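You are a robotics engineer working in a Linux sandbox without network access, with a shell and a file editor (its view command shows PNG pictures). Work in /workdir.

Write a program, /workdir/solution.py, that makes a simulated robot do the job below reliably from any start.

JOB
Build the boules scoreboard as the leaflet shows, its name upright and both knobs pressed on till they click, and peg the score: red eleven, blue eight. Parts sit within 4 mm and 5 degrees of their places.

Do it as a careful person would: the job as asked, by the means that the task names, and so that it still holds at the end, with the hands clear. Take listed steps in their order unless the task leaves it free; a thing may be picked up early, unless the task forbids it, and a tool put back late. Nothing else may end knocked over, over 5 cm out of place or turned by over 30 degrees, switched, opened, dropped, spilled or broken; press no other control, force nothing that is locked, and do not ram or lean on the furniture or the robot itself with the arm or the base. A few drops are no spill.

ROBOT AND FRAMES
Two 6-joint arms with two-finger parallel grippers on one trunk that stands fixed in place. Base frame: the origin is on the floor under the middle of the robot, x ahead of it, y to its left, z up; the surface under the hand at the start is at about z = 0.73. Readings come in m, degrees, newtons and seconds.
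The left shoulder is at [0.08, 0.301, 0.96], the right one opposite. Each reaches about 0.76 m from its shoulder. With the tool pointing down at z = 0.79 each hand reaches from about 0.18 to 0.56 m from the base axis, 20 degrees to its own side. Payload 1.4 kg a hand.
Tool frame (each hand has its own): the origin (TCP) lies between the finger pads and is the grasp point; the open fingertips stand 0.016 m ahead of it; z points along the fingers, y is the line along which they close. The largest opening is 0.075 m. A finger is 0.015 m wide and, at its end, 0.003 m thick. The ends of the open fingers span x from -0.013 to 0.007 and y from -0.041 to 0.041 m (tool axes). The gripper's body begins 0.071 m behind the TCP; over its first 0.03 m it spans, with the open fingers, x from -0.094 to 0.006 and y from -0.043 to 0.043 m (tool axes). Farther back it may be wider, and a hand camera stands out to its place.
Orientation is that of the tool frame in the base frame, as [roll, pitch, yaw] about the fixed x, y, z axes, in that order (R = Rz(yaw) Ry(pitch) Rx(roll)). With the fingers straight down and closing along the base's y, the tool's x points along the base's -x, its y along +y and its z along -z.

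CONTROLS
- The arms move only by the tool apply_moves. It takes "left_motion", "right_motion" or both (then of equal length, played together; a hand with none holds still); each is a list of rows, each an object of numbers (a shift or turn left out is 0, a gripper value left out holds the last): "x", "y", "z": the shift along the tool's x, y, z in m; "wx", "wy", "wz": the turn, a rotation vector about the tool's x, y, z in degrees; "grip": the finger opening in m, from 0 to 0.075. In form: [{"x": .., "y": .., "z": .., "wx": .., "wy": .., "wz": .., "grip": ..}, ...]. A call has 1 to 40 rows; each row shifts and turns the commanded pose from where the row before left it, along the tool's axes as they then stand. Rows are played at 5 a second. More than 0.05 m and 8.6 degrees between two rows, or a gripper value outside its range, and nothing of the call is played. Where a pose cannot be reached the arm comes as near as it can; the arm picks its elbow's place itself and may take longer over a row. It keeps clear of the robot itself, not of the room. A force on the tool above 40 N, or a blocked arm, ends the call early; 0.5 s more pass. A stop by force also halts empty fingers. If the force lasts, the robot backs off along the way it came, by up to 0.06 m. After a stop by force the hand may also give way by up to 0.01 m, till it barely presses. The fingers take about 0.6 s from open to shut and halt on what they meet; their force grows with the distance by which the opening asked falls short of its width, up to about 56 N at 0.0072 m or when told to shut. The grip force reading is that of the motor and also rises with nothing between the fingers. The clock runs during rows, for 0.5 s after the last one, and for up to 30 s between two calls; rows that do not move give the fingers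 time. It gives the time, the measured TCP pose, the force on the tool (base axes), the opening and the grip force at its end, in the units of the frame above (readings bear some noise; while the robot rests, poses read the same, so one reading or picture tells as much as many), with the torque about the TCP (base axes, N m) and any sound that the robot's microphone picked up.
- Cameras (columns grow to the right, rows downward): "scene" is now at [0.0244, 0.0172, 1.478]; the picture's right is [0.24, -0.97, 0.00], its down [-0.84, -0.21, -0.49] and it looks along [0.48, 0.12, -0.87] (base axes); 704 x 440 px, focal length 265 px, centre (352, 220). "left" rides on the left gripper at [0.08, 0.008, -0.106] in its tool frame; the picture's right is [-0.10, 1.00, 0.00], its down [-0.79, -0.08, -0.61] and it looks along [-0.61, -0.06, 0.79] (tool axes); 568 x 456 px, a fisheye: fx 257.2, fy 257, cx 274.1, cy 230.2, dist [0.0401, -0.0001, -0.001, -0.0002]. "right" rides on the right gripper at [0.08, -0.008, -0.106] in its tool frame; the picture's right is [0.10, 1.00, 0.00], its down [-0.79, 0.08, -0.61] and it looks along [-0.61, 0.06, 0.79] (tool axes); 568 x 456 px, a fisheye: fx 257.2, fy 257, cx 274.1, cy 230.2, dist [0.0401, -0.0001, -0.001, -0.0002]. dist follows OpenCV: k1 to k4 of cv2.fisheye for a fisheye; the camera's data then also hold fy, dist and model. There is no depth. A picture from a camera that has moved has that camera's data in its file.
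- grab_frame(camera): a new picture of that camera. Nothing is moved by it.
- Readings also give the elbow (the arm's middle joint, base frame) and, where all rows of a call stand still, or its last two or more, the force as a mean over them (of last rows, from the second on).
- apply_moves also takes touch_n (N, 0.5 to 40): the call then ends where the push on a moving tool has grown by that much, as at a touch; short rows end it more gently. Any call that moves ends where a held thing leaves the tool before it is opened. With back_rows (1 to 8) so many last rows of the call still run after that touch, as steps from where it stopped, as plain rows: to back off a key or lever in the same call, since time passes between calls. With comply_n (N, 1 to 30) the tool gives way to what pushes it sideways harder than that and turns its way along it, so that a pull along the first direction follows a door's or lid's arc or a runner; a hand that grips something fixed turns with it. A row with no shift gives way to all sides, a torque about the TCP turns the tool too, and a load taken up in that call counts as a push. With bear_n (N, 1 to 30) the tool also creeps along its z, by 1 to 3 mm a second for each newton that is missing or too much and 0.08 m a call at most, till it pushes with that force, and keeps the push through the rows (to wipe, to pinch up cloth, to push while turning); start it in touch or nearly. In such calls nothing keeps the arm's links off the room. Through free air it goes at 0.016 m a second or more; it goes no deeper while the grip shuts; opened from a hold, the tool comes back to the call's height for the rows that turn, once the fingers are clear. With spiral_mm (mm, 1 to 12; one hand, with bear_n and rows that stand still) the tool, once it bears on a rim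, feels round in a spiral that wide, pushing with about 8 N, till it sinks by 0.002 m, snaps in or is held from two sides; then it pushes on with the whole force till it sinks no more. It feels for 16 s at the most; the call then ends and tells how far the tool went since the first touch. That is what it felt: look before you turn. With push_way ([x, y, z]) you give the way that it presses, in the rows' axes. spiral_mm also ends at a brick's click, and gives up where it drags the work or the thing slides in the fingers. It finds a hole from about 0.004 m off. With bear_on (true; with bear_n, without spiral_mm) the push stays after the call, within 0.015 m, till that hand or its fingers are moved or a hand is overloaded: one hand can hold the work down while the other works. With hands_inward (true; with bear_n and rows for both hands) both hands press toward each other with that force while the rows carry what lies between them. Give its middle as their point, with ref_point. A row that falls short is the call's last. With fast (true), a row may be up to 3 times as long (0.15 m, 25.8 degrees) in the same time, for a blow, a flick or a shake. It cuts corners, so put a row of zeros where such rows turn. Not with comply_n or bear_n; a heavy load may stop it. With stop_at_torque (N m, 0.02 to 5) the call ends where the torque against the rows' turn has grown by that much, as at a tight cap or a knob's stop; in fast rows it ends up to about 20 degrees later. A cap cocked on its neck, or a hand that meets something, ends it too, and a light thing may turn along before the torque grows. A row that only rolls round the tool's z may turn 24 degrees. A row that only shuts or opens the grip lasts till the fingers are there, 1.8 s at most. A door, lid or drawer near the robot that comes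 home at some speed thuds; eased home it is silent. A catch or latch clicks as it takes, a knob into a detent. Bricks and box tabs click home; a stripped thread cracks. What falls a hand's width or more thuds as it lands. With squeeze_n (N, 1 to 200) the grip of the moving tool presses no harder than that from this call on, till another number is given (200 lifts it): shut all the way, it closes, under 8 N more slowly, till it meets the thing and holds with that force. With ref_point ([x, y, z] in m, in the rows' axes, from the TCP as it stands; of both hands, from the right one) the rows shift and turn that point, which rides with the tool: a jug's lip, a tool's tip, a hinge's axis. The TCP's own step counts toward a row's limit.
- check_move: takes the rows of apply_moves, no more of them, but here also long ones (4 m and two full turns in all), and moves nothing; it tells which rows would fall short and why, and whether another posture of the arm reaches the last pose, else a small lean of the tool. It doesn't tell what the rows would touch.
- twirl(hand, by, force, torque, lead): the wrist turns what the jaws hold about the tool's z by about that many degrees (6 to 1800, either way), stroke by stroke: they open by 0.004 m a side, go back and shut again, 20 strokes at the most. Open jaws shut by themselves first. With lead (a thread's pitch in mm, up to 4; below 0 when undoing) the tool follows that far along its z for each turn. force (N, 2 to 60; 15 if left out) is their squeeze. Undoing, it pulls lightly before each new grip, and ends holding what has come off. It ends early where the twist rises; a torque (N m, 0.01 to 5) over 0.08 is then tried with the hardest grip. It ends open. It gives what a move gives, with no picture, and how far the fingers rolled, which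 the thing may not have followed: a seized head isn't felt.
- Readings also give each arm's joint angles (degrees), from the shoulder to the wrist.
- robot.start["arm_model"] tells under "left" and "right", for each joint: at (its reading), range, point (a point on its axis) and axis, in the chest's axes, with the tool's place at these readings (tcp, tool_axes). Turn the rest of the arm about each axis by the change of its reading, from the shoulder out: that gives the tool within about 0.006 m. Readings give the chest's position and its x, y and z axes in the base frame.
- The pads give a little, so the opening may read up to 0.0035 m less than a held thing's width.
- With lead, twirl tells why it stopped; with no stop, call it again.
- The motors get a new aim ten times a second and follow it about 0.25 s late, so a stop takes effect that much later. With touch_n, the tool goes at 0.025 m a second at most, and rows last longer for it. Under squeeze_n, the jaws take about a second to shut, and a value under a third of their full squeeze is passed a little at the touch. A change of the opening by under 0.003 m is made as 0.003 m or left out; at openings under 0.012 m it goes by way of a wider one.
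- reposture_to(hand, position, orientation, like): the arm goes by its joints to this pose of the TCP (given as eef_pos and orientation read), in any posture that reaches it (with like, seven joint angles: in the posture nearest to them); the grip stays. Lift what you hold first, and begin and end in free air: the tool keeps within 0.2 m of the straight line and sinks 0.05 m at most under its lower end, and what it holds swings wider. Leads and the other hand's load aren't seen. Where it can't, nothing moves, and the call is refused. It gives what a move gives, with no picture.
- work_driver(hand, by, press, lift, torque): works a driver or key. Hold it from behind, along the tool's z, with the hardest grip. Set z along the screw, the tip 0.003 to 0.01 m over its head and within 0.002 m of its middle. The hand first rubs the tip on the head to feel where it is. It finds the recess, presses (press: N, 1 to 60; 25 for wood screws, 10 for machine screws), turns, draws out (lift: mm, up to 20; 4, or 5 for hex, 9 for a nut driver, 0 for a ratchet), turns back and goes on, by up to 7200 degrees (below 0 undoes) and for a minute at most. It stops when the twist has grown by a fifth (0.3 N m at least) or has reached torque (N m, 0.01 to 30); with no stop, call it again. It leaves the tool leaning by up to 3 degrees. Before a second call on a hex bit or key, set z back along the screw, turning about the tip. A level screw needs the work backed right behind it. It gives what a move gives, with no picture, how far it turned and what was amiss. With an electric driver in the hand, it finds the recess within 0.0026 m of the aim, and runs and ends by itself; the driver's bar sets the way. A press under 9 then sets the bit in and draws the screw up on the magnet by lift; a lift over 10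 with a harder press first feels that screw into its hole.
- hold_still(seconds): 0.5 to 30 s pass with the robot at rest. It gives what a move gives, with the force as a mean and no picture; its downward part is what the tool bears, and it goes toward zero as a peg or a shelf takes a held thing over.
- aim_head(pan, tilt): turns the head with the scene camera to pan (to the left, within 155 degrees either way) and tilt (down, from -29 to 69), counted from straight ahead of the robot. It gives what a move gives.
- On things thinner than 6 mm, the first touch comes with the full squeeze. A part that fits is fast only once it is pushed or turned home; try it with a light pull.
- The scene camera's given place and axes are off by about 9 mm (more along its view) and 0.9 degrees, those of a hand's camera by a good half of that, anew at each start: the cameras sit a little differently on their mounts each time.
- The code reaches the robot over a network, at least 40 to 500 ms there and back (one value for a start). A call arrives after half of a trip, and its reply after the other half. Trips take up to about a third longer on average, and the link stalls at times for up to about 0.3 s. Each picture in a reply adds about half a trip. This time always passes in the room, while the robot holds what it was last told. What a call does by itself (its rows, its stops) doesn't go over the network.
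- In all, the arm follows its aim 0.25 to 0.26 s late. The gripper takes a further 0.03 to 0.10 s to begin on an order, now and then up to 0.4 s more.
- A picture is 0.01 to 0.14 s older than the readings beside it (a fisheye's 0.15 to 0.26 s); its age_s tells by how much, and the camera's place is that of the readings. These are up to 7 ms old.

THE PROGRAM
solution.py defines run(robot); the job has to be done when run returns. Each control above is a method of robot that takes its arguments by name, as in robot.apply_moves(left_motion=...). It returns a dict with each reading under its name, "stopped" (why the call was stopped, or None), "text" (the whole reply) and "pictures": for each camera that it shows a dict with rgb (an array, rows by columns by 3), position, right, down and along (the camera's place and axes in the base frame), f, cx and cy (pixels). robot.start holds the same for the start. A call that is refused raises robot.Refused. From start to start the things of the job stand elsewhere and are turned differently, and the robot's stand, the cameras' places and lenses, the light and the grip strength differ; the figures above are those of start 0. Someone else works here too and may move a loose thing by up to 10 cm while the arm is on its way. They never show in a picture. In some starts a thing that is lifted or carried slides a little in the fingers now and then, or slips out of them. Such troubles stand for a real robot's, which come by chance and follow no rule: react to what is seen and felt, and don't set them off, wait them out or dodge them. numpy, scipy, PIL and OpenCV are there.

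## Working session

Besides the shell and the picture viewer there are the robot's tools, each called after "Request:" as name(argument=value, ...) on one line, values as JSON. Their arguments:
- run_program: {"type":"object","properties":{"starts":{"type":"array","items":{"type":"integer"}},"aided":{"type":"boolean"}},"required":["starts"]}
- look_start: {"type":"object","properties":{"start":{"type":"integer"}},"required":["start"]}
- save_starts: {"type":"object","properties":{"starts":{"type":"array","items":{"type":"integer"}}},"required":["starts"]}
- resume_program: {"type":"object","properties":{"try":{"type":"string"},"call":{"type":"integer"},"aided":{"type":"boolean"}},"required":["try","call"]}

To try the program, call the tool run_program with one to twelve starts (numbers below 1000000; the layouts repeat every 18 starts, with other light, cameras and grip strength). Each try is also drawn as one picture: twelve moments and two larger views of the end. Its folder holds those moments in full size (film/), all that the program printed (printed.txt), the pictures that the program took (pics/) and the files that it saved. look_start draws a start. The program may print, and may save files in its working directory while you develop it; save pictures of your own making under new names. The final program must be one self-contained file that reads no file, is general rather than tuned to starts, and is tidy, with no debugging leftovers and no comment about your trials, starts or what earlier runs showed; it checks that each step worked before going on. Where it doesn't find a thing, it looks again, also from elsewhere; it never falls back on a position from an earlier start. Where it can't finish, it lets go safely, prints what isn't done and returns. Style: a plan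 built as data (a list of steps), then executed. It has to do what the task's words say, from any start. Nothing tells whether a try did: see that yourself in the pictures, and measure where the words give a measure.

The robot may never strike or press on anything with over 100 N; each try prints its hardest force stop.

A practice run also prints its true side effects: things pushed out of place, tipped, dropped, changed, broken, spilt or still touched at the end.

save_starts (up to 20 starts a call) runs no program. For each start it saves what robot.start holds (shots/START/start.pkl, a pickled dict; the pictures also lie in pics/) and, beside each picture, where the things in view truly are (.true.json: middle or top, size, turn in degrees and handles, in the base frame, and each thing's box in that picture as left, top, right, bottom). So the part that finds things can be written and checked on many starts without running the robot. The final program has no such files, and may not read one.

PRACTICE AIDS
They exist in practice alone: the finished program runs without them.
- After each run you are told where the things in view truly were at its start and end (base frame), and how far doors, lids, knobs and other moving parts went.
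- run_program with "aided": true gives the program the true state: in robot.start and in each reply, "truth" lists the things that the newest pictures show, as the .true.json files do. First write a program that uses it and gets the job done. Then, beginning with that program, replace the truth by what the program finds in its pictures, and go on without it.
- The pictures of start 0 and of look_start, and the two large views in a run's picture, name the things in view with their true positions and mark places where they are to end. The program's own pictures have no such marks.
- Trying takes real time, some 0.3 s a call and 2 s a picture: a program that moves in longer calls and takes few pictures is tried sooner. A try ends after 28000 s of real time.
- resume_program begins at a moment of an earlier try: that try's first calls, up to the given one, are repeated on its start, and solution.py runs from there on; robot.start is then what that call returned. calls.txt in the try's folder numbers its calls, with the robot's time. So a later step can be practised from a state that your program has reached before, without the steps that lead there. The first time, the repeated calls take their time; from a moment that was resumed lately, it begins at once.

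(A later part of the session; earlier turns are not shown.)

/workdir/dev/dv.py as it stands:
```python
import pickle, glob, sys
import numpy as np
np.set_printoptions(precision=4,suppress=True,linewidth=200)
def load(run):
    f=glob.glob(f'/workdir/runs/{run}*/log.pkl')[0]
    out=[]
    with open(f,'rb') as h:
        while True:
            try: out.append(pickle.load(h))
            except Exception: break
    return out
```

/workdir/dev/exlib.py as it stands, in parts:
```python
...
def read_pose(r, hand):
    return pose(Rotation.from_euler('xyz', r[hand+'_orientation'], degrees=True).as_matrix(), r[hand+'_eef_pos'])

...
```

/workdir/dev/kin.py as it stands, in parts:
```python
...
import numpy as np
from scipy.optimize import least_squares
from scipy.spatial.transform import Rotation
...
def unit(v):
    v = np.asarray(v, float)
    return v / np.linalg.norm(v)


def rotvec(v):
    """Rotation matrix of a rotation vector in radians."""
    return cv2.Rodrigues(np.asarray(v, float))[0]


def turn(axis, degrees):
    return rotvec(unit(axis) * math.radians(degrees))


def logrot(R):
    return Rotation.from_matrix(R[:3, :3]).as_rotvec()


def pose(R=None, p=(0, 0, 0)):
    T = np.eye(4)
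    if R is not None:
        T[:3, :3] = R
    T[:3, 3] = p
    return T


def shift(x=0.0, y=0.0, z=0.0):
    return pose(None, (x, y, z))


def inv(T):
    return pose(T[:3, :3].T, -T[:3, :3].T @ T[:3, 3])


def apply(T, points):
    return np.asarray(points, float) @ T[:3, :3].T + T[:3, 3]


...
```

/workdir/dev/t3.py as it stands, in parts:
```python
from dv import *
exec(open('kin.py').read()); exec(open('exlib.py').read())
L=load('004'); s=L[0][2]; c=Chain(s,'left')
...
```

View /workdir/pics/a.png

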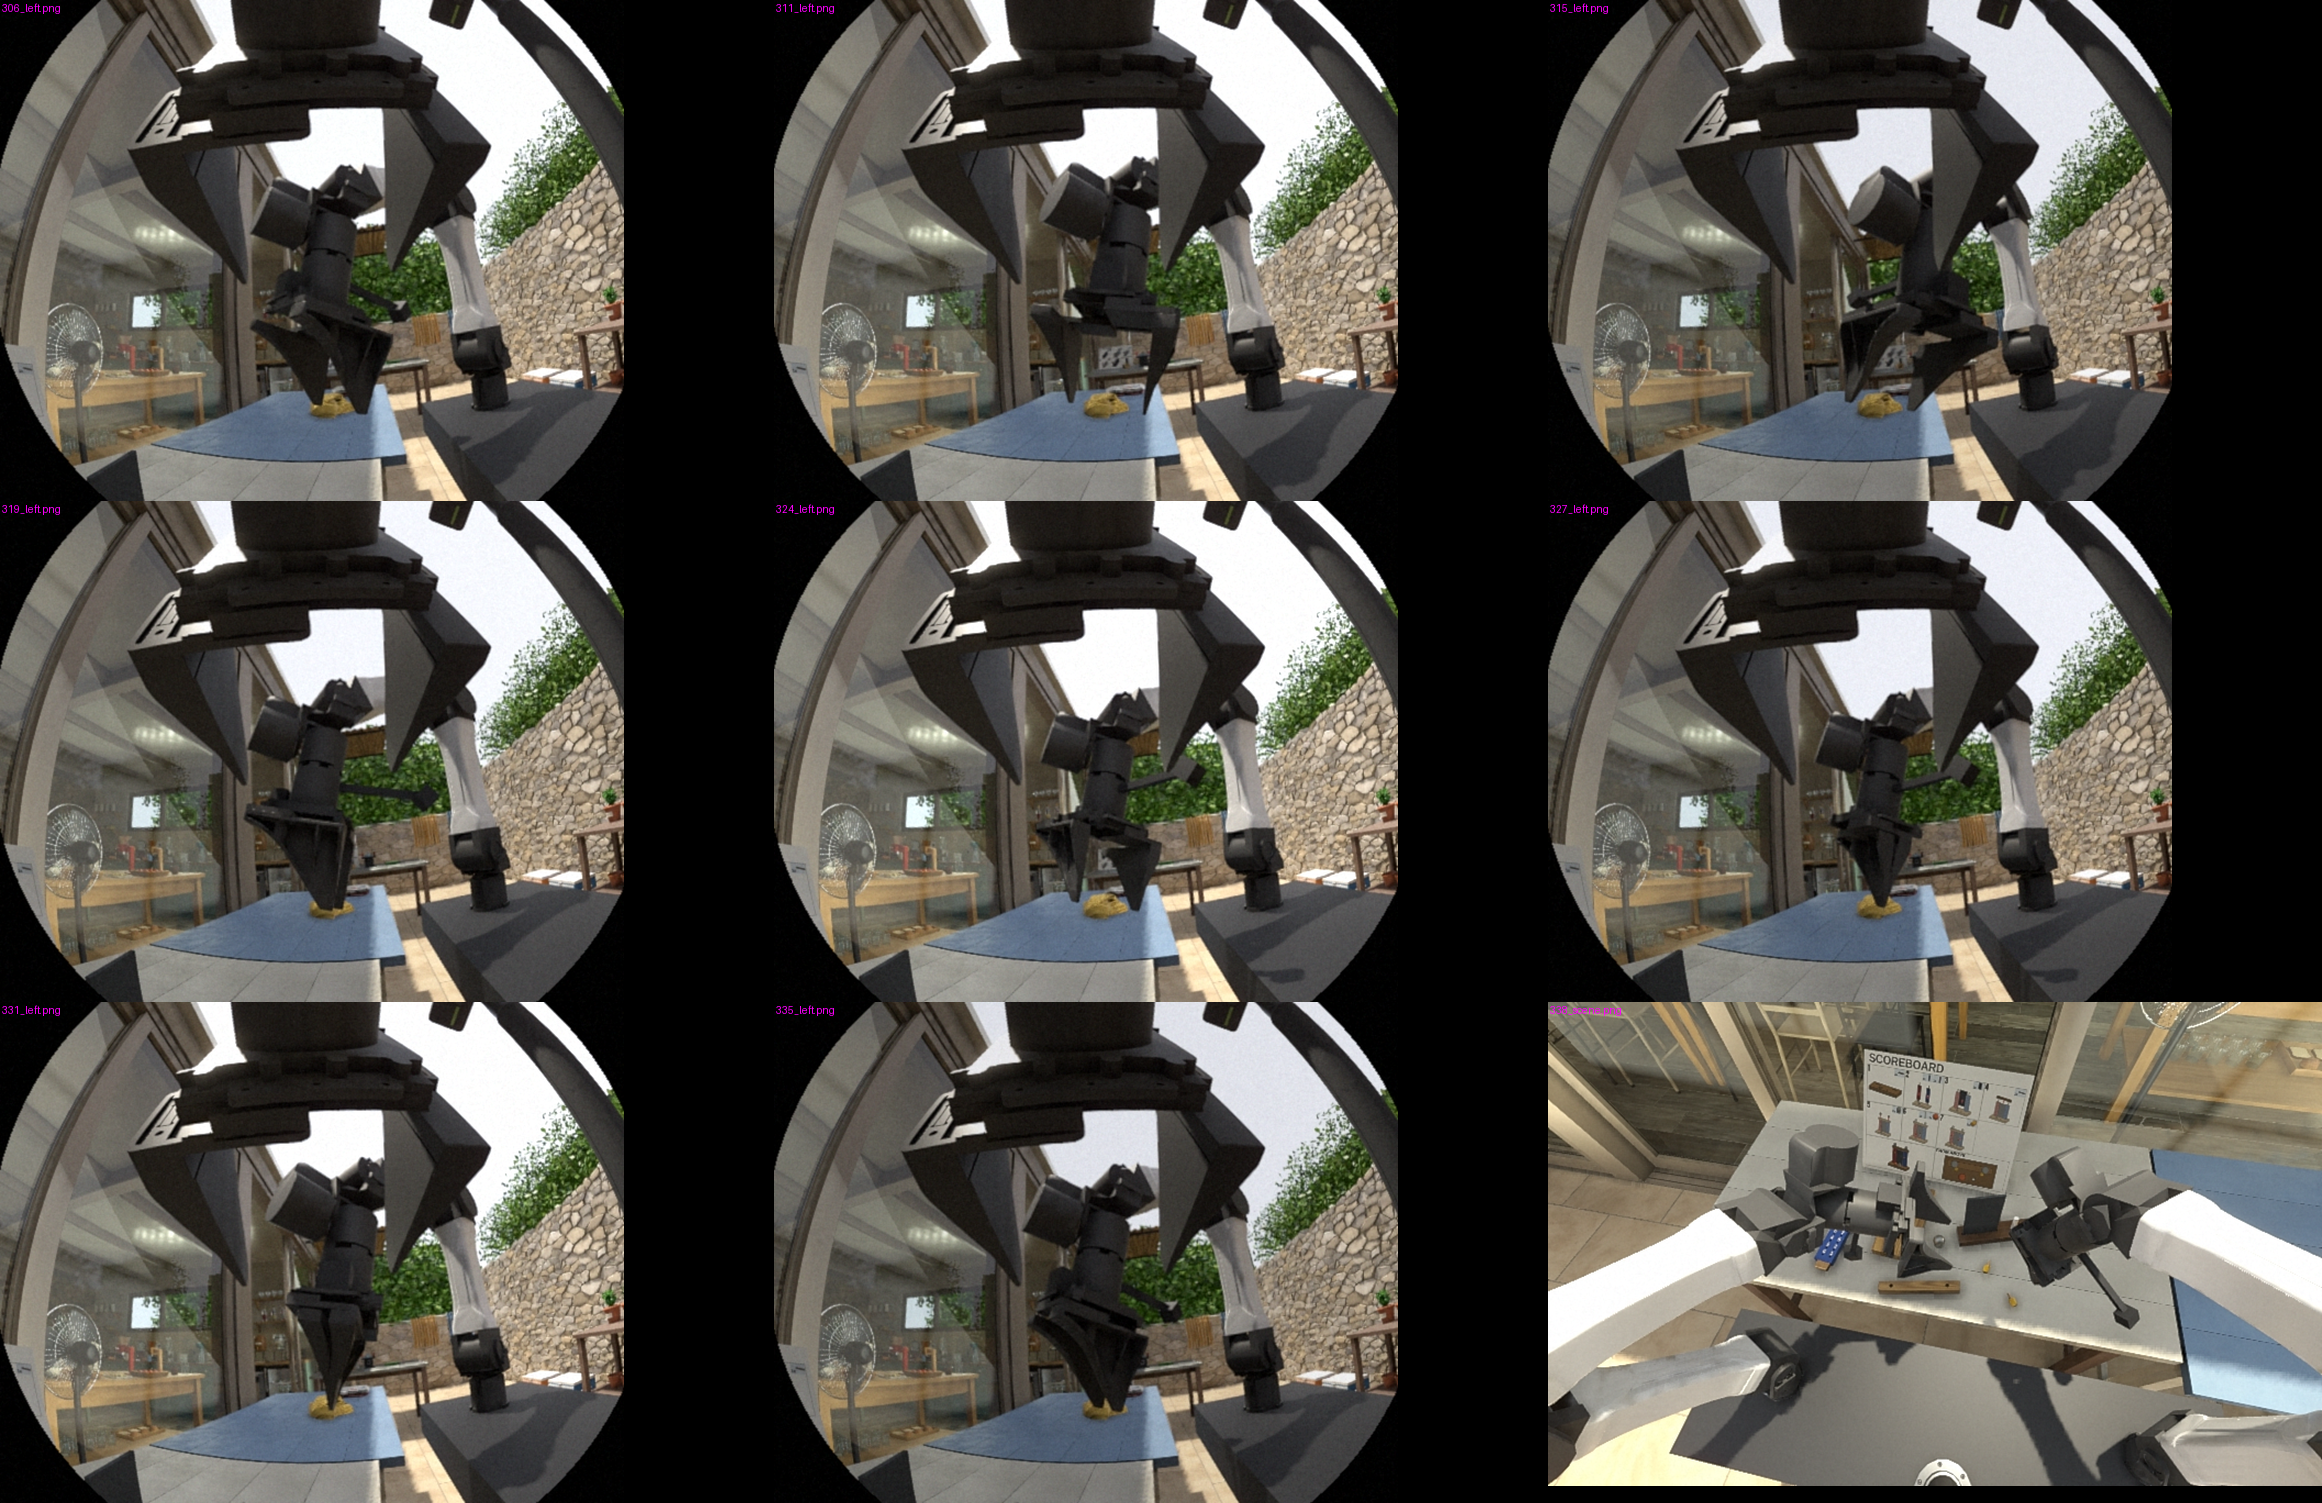

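```bash
cd /workdir/dev; cat > cam.py <<'EOF'


class Lens:
    """Maps points in a camera's frame to pixels and back."""

    def __init__(self, picture):
        self.f = np.array([picture["f"], picture.get("fy", picture["f"])], float)
        self.c = np.array([picture["cx"], picture["cy"]], float)
        self.k = np.array(picture["dist"], float) if picture.get("model") == "fisheye" else None

    def _bend(self, t):
        t2 = t * t
        return t * (1 + t2 * (self.k[0] + t2 * (self.k[1] + t2 * (self.k[2] + t2 * self.k[3]))))

    def project(self, P):
        if self.k is None:
            return P[..., :2] / np.maximum(P[..., 2:], 1e-3) * self.f + self.c
        r = np.maximum(np.hypot(P[..., 0], P[..., 1]), 1e-9)
        bent = self._bend(np.minimum(np.arctan2(r, P[..., 2]), 1.6))
        return P[..., :2] * (bent / r)[..., None] * self.f + self.c

    def rays(self, pixels):
        u = (np.asarray(pixels, float) - self.c) / self.f
        r = np.maximum(np.linalg.norm(u, axis=-1, keepdims=True), 1e-9)
        if self.k is None:
            t = np.arctan(r)
        else:
            t = r.copy()
            for _ in range(6):
                t += (r - self._bend(t)) / (1 + 3 * self.k[0] * t * t)
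        return np.concatenate([u / r * np.sin(t), np.cos(t)], axis=-1)


def given_pose(picture):
    axes = np.array([picture["right"], picture["down"], picture["along"]]).T
    return pose(Rotation.from_matrix(axes).as_matrix(), picture["position"])
EOF
cat > dv2.py <<'EOF'
from dv import *
import json
from PIL import Image, ImageDraw
for _f in ('kin.py','cam.py','exlib.py'): exec(open('/workdir/dev/'+_f).read())
def pic(path):
    path=glob.glob(path if path.startswith('/') else '/workdir/runs/'+path.replace('/','*/pics/')+'*.png')[0]
    p=json.load(open(path[:-4]+'.json')); p['rgb']=np.array(Image.open(path).convert('RGB')); return p
def rectify(p,C,T,xr,yr,res,step=0.01):
    """picture on the plane z=0 of frame T"""
    xs=np.arange(xr[0],xr[1],res); ys=np.arange(yr[1],yr[0],-res)
    G=np.stack(list(np.meshgrid(xs,ys))+[np.zeros((len(ys),len(xs)))],-1)
    uv=Lens(p).project(apply(inv(C)@T,G)).astype(np.float32)
    im=cv2.remap(p['rgb'],uv[...,0],uv[...,1],cv2.INTER_CUBIC)
    im=Image.fromarray(im); d=ImageDraw.Draw(im)
    if step:
        for x in np.arange(np.ceil(xr[0]/step),xr[1]/step)*step:
            u=(x-xr[0])/res; d.text((u+1,0),'%d'%round(x*1000),fill=(255,0,255))
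            for y in np.arange(np.ceil(yr[0]/step),yr[1]/step)*step:
                v=(yr[1]-y)/res; d.line([u-2,v,u+2,v],fill=(0,255,0)); d.line([u,v-2,u,v+2],fill=(0,255,0))
        for y in np.arange(np.ceil(yr[0]/step),yr[1]/step)*step: d.text((0,(yr[1]-y)/res-5),'%d'%round(y*1000),fill=(255,0,255))
    return im
def hstack(ims,out='a.png',cols=None):
    cols=cols or len(ims)
    ims=[Image.fromarray(i) if isinstance(i,np.ndarray) else i for i in ims]
    w=max(i.width for i in ims);h=max(i.height for i in ims)
    W=Image.new('RGB',(w*cols,h*((len(ims)+cols-1)//cols)))
    for k,i in enumerate(ims): W.paste(i,(w*(k%cols),h*(k//cols)))
    W.save('/workdir/pics/'+out)
EOF
cat > t4.py <<'EOF'
from dv2 import *
L=load('004')
shots=[];last=None
for n,a,r in L[1:]:
    if n=='hold_still': last=r
    if n=='grab_frame' and a['camera']=='left': shots.append((r['pictures']['left'],last))
ims=[]
for k,pl in ((-5,'xz'),(-7,'yz'),(-2,'yz')):
    p,r=shots[k]; p=dict(p); p['rgb']=(255*(p['rgb']/255.)**0.5).astype(np.uint8)
    T=read_pose(r,'right')
    F=T@(pose(np.array([X,-Z,Y]).T) if pl=='xz' else pose(np.array([Y,-Z,-X]).T,(-0.02,0,0)))
    print(apply(inv(T),p['position']))
    ims.append(rectify(p,given_pose(p),F,(-0.14,0.13),(-0.05,0.30),0.0005,0.02))
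hstack(ims)
EOF
python3 t4.py
```

```text
[ 0.063   0.3074 -0.0187]
[-0.3071  0.0706 -0.0175]
[-0.3055  0.0695 -0.0166]
```

View /workdir/pics/a.png

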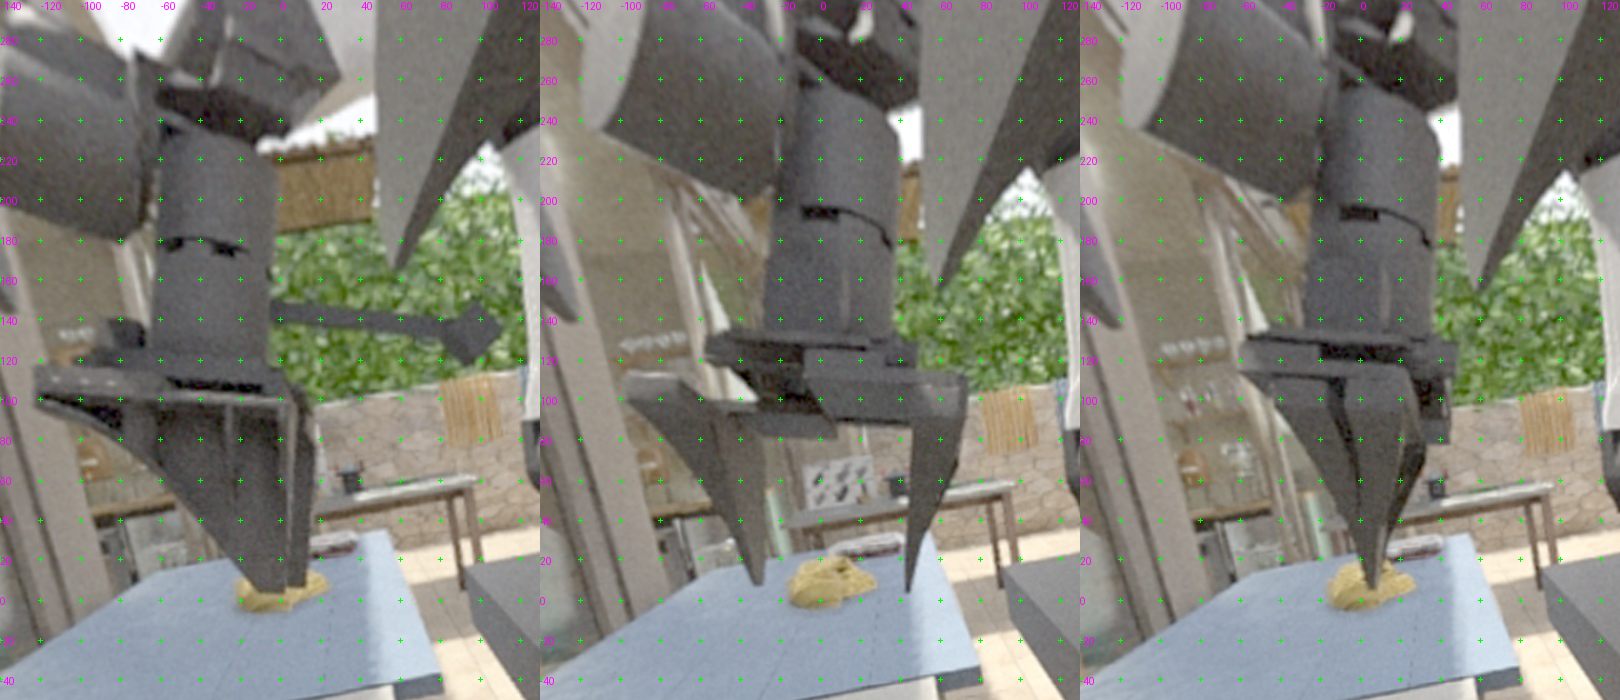

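```bash
cd /workdir/dev; cat > shape.py <<'EOF'


def hull_planes(vertices):
    planes = ConvexHull(vertices).equations
    return planes[np.unique(planes.round(5), axis=0, return_index=True)[1]]


def across(axis):
    """Two unit vectors square to an axis and to each other."""
    u = unit(np.cross(axis, X if abs(axis[0]) < 0.8 else Y))
    return u, np.cross(axis, u)


def circle(axis, count):
    u, v = across(axis)
    a = np.arange(count)[:, None] * (2 * np.pi / count) + 0.1
    return np.cos(a) * u + np.sin(a) * v


class Shape:
    """A thing's looks and bulk: edges to find in pictures, and convex solids."""

    def __init__(self):
        self.solids, self.blocks, self.rods, self.balls, self.edges = [], [], [], [], []

    def solid(self, vertices):
        vertices = np.asarray(vertices, float)
        self.solids.append(hull_planes(vertices))
        self.blocks.append((vertices.min(0), vertices.max(0)))

    def _edge(self, P, along, out, face, other, cue):
        columns = [np.broadcast_to(np.asarray(v, float), P.shape) for v in (along, out, face, other)]
        self.edges.append(np.hstack([P] + columns + [np.full((len(P), 1), CUES.index(cue))]))

    def line(self, a, b, out, face, other, cue, gap=0.004):
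        """A straight edge between two faces; out points away from the stuff that cue names."""
        a, b = np.asarray(a, float), np.asarray(b, float)
        n = max(3, round(np.linalg.norm(b - a) / gap))
        self._edge(a + (b - a) * (np.arange(n)[:, None] + 1) / (n + 1), unit(b - a), out, face, other, cue)

    def box(self, low, high, cue, skip=()):
        """skip names the faces, like "-z", whose edges don't show."""
        ends = np.array([low, high], float)
        self.solid([[ends[i, 0], ends[j, 1], ends[k, 2]] for i in (0, 1) for j in (0, 1) for k in (0, 1)])
        for axis in range(3):
            u, v = (axis + 1) % 3, (axis + 2) % 3
            for i in (0, 1):
                for j in (0, 1):
                    if cue and "-+"[i] + "xyz"[u] not in skip and "-+"[j] + "xyz"[v] not in skip:
                        a, b = ends.copy()
                        a[u] = b[u] = ends[i, u]
                        a[v] = b[v] = ends[j, v]
                        one, two = np.eye(3)[u] * (2 * i - 1), np.eye(3)[v] * (2 * j - 1)
                        self.line(a, b, one + two, one, two, cue)

    def hole(self, centre, face, radius, count=12):
        r = circle(face, count)
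        self._edge(centre + radius * r, np.cross(face, r), r, face, face, "hole")

    def slot(self, centre, length, width):
        """A rectangular hole in a face that looks along z."""
        for out, along, a, b in ((Y, X, width, length), (X, Y, length, width)):
            for s in (-1, 1):
                middle = centre + s * out * a / 2
                self.line(middle - along * b / 2, middle + along * b / 2, s * out, Z, Z, "hole", 0.002)

    def rod(self, a, b, radius, cue, ends=(), solid=True):
        """A cylinder from a to b; ends lists which rims (0, 1) show."""
        a, b = np.asarray(a, float), np.asarray(b, float)
        axis = unit(b - a)
        self.rods.append((a, b, radius, CUES.index(cue)))
        if solid:
            self.solid(np.vstack([end + radius * circle(axis, 10) for end in (a, b)]))
        r = circle(axis, 20)
        for end in ends:
            face = axis * (2 * end - 1)
            self._edge((a, b)[end] + radius * r, np.cross(axis, r), r + face, face, r, cue)

    def ball(self, centre, radius, cue):
        self.balls.append((np.asarray(centre, float), radius, CUES.index(cue)))
        ring = [np.array(centre) + radius * (math.cos(a) * circle(Z, 8) + math.sin(a) * Z) for a in (-1.2, -0.4, 0.4, 1.2)]
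        self.solid(np.vstack(ring))

    def outline(self, eye):
        """The edge points that face an eye: place, direction, outward way and cue of each."""
        parts = []
        if self.edges:
            self.edges = [np.vstack(self.edges)]
            E = self.edges[0]
            view = eye - E[:, :3]
            view /= np.linalg.norm(view, axis=1, keepdims=True)
            one, two = (view * E[:, 9:12]).sum(1), (view * E[:, 12:15]).sum(1)
            flat = (E[:, 9:12] * E[:, 12:15]).sum(1) > 0.99
            cue = np.where((np.minimum(one, two) > 0) & ~flat, CUES.index("crease"), E[:, 15])
            keep = np.maximum(one, two) > np.where(flat, 0.2, 0.0)
            keep &= (cue != CUES.index("crease")) | (np.minimum(one, two) > 0.15)
            parts.append(np.column_stack([E[:, :9], cue])[keep])
        for a, b, radius, cue in self.rods:
            axis = unit(b - a)
            off = eye - a - axis * ((eye - a) @ axis)
            c = radius / np.linalg.norm(off)
            if c < 0.9:
                n = max(3, round(np.linalg.norm(b - a) / 0.002))
                line = a + (b - a) * (np.arange(n)[:, None] + 1) / (n + 1)
                for s in (-1, 1):
                    out = c * unit(off) + s * math.sqrt(1 - c * c) * np.cross(axis, unit(off))
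                    parts.append(np.hstack([line + radius * out, np.tile(np.r_[axis, out, cue], (n, 1))]))
        for centre, radius, cue in self.balls:
            view = unit(eye - centre)
            c = min(radius / np.linalg.norm(eye - centre), 0.99)
            r = circle(view, 48)
            out = c * view + math.sqrt(1 - c * c) * r
            parts.append(np.column_stack([centre + radius * out, np.cross(view, r), out, np.full(48, cue)]))
        return np.vstack(parts) if parts else np.zeros((0, 10))

    def hides(self, eye, points, slack=0.0007):
        """Which points lie behind or in one of the solids, seen from the eye."""
        hidden = np.zeros(len(points), bool)
        way = points - eye
        for planes in self.solids:
            start = planes[:, :3] @ eye + planes[:, 3] + slack
            slope = way @ planes[:, :3].T
            with np.errstate(divide="ignore", invalid="ignore"):
                t = -start / slope
            enter = np.where(slope < 0, t, 0).max(1)
            leave = np.where(slope >= 0, t, 1).min(1)
            hidden |= np.maximum(enter, 0) < np.minimum(leave, 1)
        return hidden
EOF
sed -i 's/^from scipy.optimize import least_squares/from scipy.optimize import least_squares\nfrom scipy.spatial import ConvexHull/' kin.py
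cat > off.py <<'EOF'
# offline helpers: generic single-camera fit
from dv2 import *
CUES=['crease','hole','wood','red','blue','dark','brown','yellow','orange','white','steel','hand']
exec(open('/workdir/dev/shape.py').read())
def samples(items,C):
    out=[]
    for k,(sh,T) in enumerate(items):
        o=sh.outline(apply(inv(T),C[:3,3])); P=apply(T,o[:,:3])
        keep=np.ones(len(P),bool)
        for j,(s2,T2) in enumerate(items):
            keep&=~s2.hides(apply(inv(T2),C[:3,3]),apply(inv(T2),P),0.0007 if j==k else -0.001)
        out.append(np.column_stack([P,o[:,3:6]@T[:3,:3].T,o[:,6:9]@T[:3,:3].T,o[:,9],np.full(len(P),k)])[keep])
    return np.vstack(out)
def handmask(p):
    m=np.zeros(p['rgb'].shape[:2],np.uint8)
    if p.get('model')!='fisheye': return m==0
    yy,xx=np.mgrid[:456,:568]
    g=cv2.blur(p['rgb'].max(2),(3,3))
    poly=np.array([(215,185),(225,350),(335,350),(330,185),(360,185),(465,320),(420,456),(170,456),(105,320),(190,185)])
    if p.get('hand')=='right': poly[:,0]=2*p['cx']-poly[:,0]
    cv2.fillPoly(m,[poly],1)
    return (m==0)&(np.hypot(xx-p['cx'],yy-p['cy'])<280)
def proj(S,C,lens):
    Ci=inv(C); u=lens.project(apply(Ci,S[:,:3])); t=lens.project(apply(Ci,S[:,:3]+1e-4*S[:,3:6]))-u; o=lens.project(apply(Ci,S[:,:3]+1e-4*S[:,6:9]))-u
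    t/=np.linalg.norm(t,axis=1,keepdims=True)+1e-12; n=np.c_[-t[:,1],t[:,0]]; n*=np.where((n*o).sum(1)<0,-1,1)[:,None]
    return u,n
def match(img,u,n,R,cue):
    s=np.arange(-R-1.5,R+1.51,0.5); t=np.c_[-n[:,1],n[:,0]]
    prof=0
    for a in (-0.8,0,0.8):
        q=(u[:,None]+s[None,:,None]*n[:,None]+a*t[:,None]).astype(np.float32)
        prof=prof+cv2.remap(img,q[...,0],q[...,1],cv2.INTER_CUBIC)/3
    d=prof[:,2:]-prof[:,:-2]; g=np.linalg.norm(d,axis=2); s=s[1:-1]
    g[cue==1]*=d[cue==1].sum(2)>0
    pk=(g[:,1:-1]>=g[:,2:])&(g[:,1:-1]>g[:,:-2])
    sc=pk*np.minimum(g[:,1:-1],30)*np.exp(-0.5*(s[1:-1]/R*1.5)**2)
    k=sc.argmax(1)+1; i=np.arange(len(u))
    a,b,c=g[i,k-1],g[i,k],g[i,k+1]
    return s[k]+0.25*(a-c)/np.minimum(a-2*b+c,-1e-6), np.minimum(b/20,1)*(sc.max(1)>3)
def inside(u,mask):
    h,w=mask.shape; k=(u[:,0]>3)&(u[:,0]<w-4)&(u[:,1]>3)&(u[:,1]<h-4)
    k[k]=mask[u[k,1].astype(int),u[k,0].astype(int)]; return k
def coarse(p,items,C,R=36):
    img=cv2.GaussianBlur(p['rgb'].astype(np.float32),(0,0),1.3); lens=Lens(p); mask=handmask(p)
    gx=cv2.Sobel(img,cv2.CV_32F,1,0)/8; gy=cv2.Sobel(img,cv2.CV_32F,0,1)/8
    S=samples(items,C); u,n=proj(S,C,lens); k=inside(u,mask)&(S[:,9]!=0); S=S[k][::2]; n=n[k][::2]
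    best=(-1,None)
    O=np.stack([np.minimum(np.linalg.norm(gx*np.cos(a)+gy*np.sin(a),axis=2),12)*mask for a in np.arange(12)*np.pi/12])
    b=np.round(np.arctan2(n[:,1],n[:,0])/np.pi*12).astype(int)%12
    for rz in np.arange(-6,6.1,1.5):
        for rx in np.arange(-7,7.1,0.7):
            for ry in np.arange(-7,7.1,0.7):
                C2=C@pose(rotvec(np.radians([rx,ry,rz]))); u=lens.project(apply(inv(C2),S[:,:3])).round().astype(int)
                v=O[b,u[:,1].clip(0,455),u[:,0].clip(0,567)].sum()
                if v>best[0]: best=(v,C2)
    return best[1]
def fitcam(p,items,C,Rs=(6,5,4,3,2,1.5,1.5)):
    img=p['rgb'].astype(np.float32); lens=Lens(p); mask=handmask(p)
    for R in Rs:
        S=samples(items,C); u,n=proj(S,C,lens); k=inside(u,mask); S,u,n=S[k],u[k],n[k]
        d,w=match(img,u,n,R,S[:,9]); tg=u+n*d[:,None]
        f=lambda x:((lens.project(apply(inv(C@pose(rotvec(x[3:]),x[:3])),S[:,:3]))-tg)*n).sum(1)*w
        o=least_squares(f,np.zeros(6),loss='cauchy',f_scale=R/4); C=C@pose(rotvec(o.x[3:]),o.x[:3])
    return C,np.mean((np.abs(o.fun)<0.5*w)),(S,tg,n,w)
def overlay(p,items,C,sc=2,crop=None):
    S=samples(items,C); u,n=proj(S,C,Lens(p))
    im=cv2.resize(p['rgb'],None,fx=sc,fy=sc,interpolation=cv2.INTER_CUBIC)
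    for a,c in zip(u,S[:,9]):
        if np.abs(a).max()<2000: cv2.circle(im,(int(((a[0]+0.5)*sc-0.5)*8),int(((a[1]+0.5)*sc-0.5)*8)),8,(0,255,0) if c else (0,255,255),-1,cv2.LINE_AA,3)
    if crop: im=im[crop[1]*sc:crop[3]*sc,crop[0]*sc:crop[2]*sc]
    return im[::-1,::-1].copy() if p.get('model')=='fisheye' else im
def shots_of(run):
    L=load(run); out=[]; last=L[0][2]
    for n,a,r in L[1:]:
        if r and 'left_eef_pos' in r: last=r
        if n=='grab_frame':
            p=dict(r['pictures'][a['camera']]); p['hand']=a['camera']; out.append((p,last))
    return L[0][2],out
EOF
cat > t5.py <<'EOF'
from off import *
s,sh=shots_of('004')
foot=Shape(); foot.box((-.11,-.052,0),(.11,.052,.025),'wood')
post=Shape(); post.box((-.023,-.009,0),(.023,.009,.165),'red')
bar=Shape(); bar.box((-.095,-.012,0),(.095,.012,.024),'wood')
def lying(x,y,yaw): return pose(turn(Z,yaw)@turn(X,-90),(x,y,.739))@shift(z=-0.09)
items=[(foot,pose(turn(Z,176),(.491,.198,.73))),(post,lying(.492,.458,-90)),(post,lying(.426,.358,-97)),(bar,pose(turn(Z,101),(.316,.121,.73)))]
ims=[]
for k in (0,28,31,35):
    p=sh[k][0]; C0=given_pose(p); C=coarse(p,items,C0); C,q,_=fitcam(p,items,C); d=inv(C0)@C
    print(k,q,d[:3,3],np.degrees(logrot(d))); ims.append(overlay(p,items,C,2,(0,0,568,330)))
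hstack(ims,cols=2)
EOF
time python3 t5.py
```

```text
0 0.7397260273972602 [-0.001   0.0017 -0.0024] [ 1.9901 -0.6685  0.8529]
28 0.7938931297709924 [-0.0015  0.0036 -0.0017] [ 1.8676 -0.031   1.1349]
31 0.7584745762711864 [-0.0012 -0.0026 -0.0034] [ 1.1169 -0.1474  1.932 ]
35 0.8481012658227848 [-0.0013  0.0029 -0.0024] [1.5171 0.1118 1.304 ]
real	0m4.108s
user	0m3.841s
sys	0m0.314s
```

View /workdir/pics/a.png

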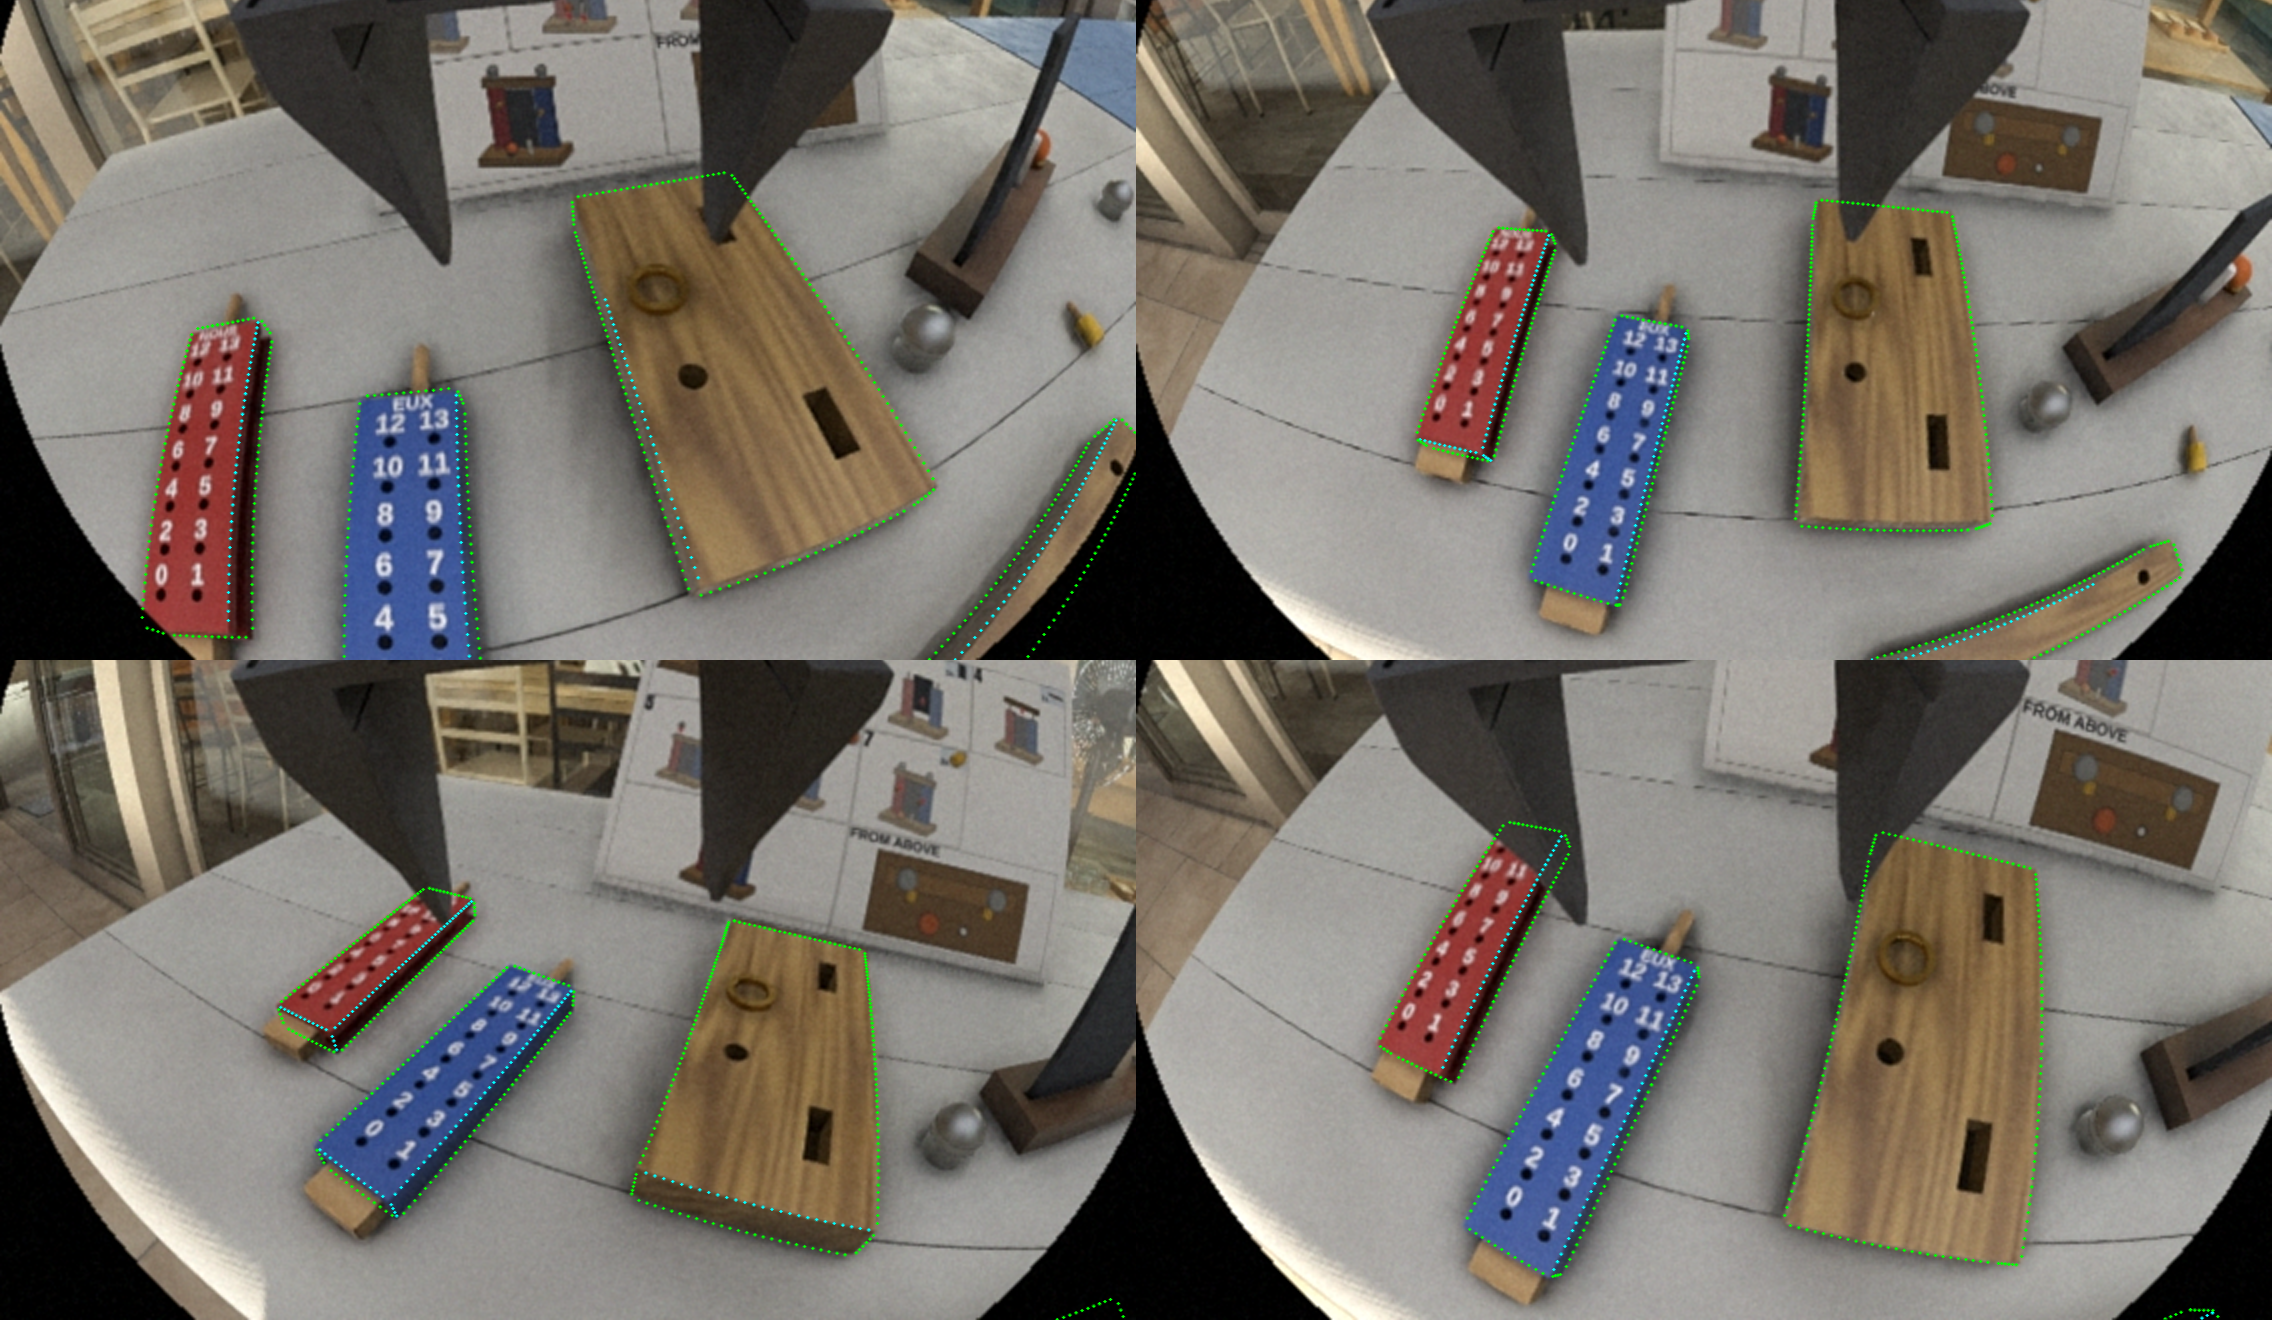

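```bash
cd /workdir/dev; cat >> off.py <<'EOF'
def average(ps,Cs,T,xr,yr,res,step=0.01,minc=0.4,maxd=1):
    xs=np.arange(xr[0],xr[1],res); ys=np.arange(yr[1],yr[0],-res)
    G=np.stack(list(np.meshgrid(xs,ys))+[np.zeros((len(ys),len(xs)))],-1); acc=0;ws=1e-9
    for p,C in zip(ps,Cs):
        Pc=apply(inv(C)@T,G); uv=Lens(p).project(Pc).astype(np.float32); e=apply(inv(T),C[:3,3])
        d=np.linalg.norm(Pc,axis=-1); c=e[2]/d
        w=cv2.remap(handmask(p).astype(np.float32),uv[...,0],uv[...,1],cv2.INTER_LINEAR)*(c>minc)*(d<maxd)*c**2/d**4
        acc=acc+cv2.remap(p['rgb'].astype(np.float32),uv[...,0],uv[...,1],cv2.INTER_CUBIC)*w[...,None]; ws=ws+w
    im=Image.fromarray((acc/ws[...,None]).clip(0,255).astype(np.uint8)); d=ImageDraw.Draw(im)
    for x in np.arange(np.ceil(xr[0]/step),xr[1]/step)*step:
        u=(x-xr[0])/res; d.text((u+1,0),'%d'%round(x*1000),fill=(255,0,255))
        for y in np.arange(np.ceil(yr[0]/step),yr[1]/step)*step:
            v=(yr[1]-y)/res; d.line([u-2,v,u+2,v],fill=(0,255,0)); d.line([u,v-2,u,v+2],fill=(0,255,0))
    for y in np.arange(np.ceil(yr[0]/step),yr[1]/step)*step: d.text((0,(yr[1]-y)/res-5),'%d'%round(y*1000),fill=(255,0,255))
    return im
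EOF
cat > t6.py <<'EOF'
from off import *
s,sh=shots_of('004')
foot=Shape(); foot.box((-.11,-.052,0),(.11,.052,.025),'wood')
post=Shape(); post.box((-.023,-.009,0),(.023,.009,.165),'red')
bar=Shape(); bar.box((-.095,-.012,0),(.095,.012,.024),'wood')
def lying(x,y,yaw): return pose(turn(Z,yaw)@turn(X,-90),(x,y,.739))@shift(z=-0.09)
items=[(foot,pose(turn(Z,176),(.491,.198,.73))),(post,lying(.492,.458,-90)),(post,lying(.426,.358,-97)),(bar,pose(turn(Z,101),(.316,.121,.73)))]
ps=[];Cs=[]
for k in range(52):
    p=sh[k][0]; C0=given_pose(p); C=coarse(p,items,C0); C,q,_=fitcam(p,items,C); d=inv(C0)@C
    ps.append(p);Cs.append(C)
pickle.dump(Cs,open('C004.pkl','wb'))
a=average(ps[20:],Cs[20:],items[0][1]@shift(z=.025),(-.12,.12),(-.06,.06),0.0002)
F=pose(np.array([Z,-X,-Y]).T,(0,-.009,0))
b=average(ps[20:],Cs[20:],items[1][1]@F,(-.03,.21),(-.03,.03),0.0002)
c=average(ps[20:],Cs[20:],items[2][1]@F,(-.03,.21),(-.03,.03),0.0002)
W=Image.new('RGB',(1200,1200)); W.paste(a,(0,0));W.paste(b,(0,600));W.paste(c,(0,900));W.save('../pics/a.png')
EOF
time python3 t6.py
```

```text
real	0m24.735s
user	0m24.513s
sys	0m0.868s
```

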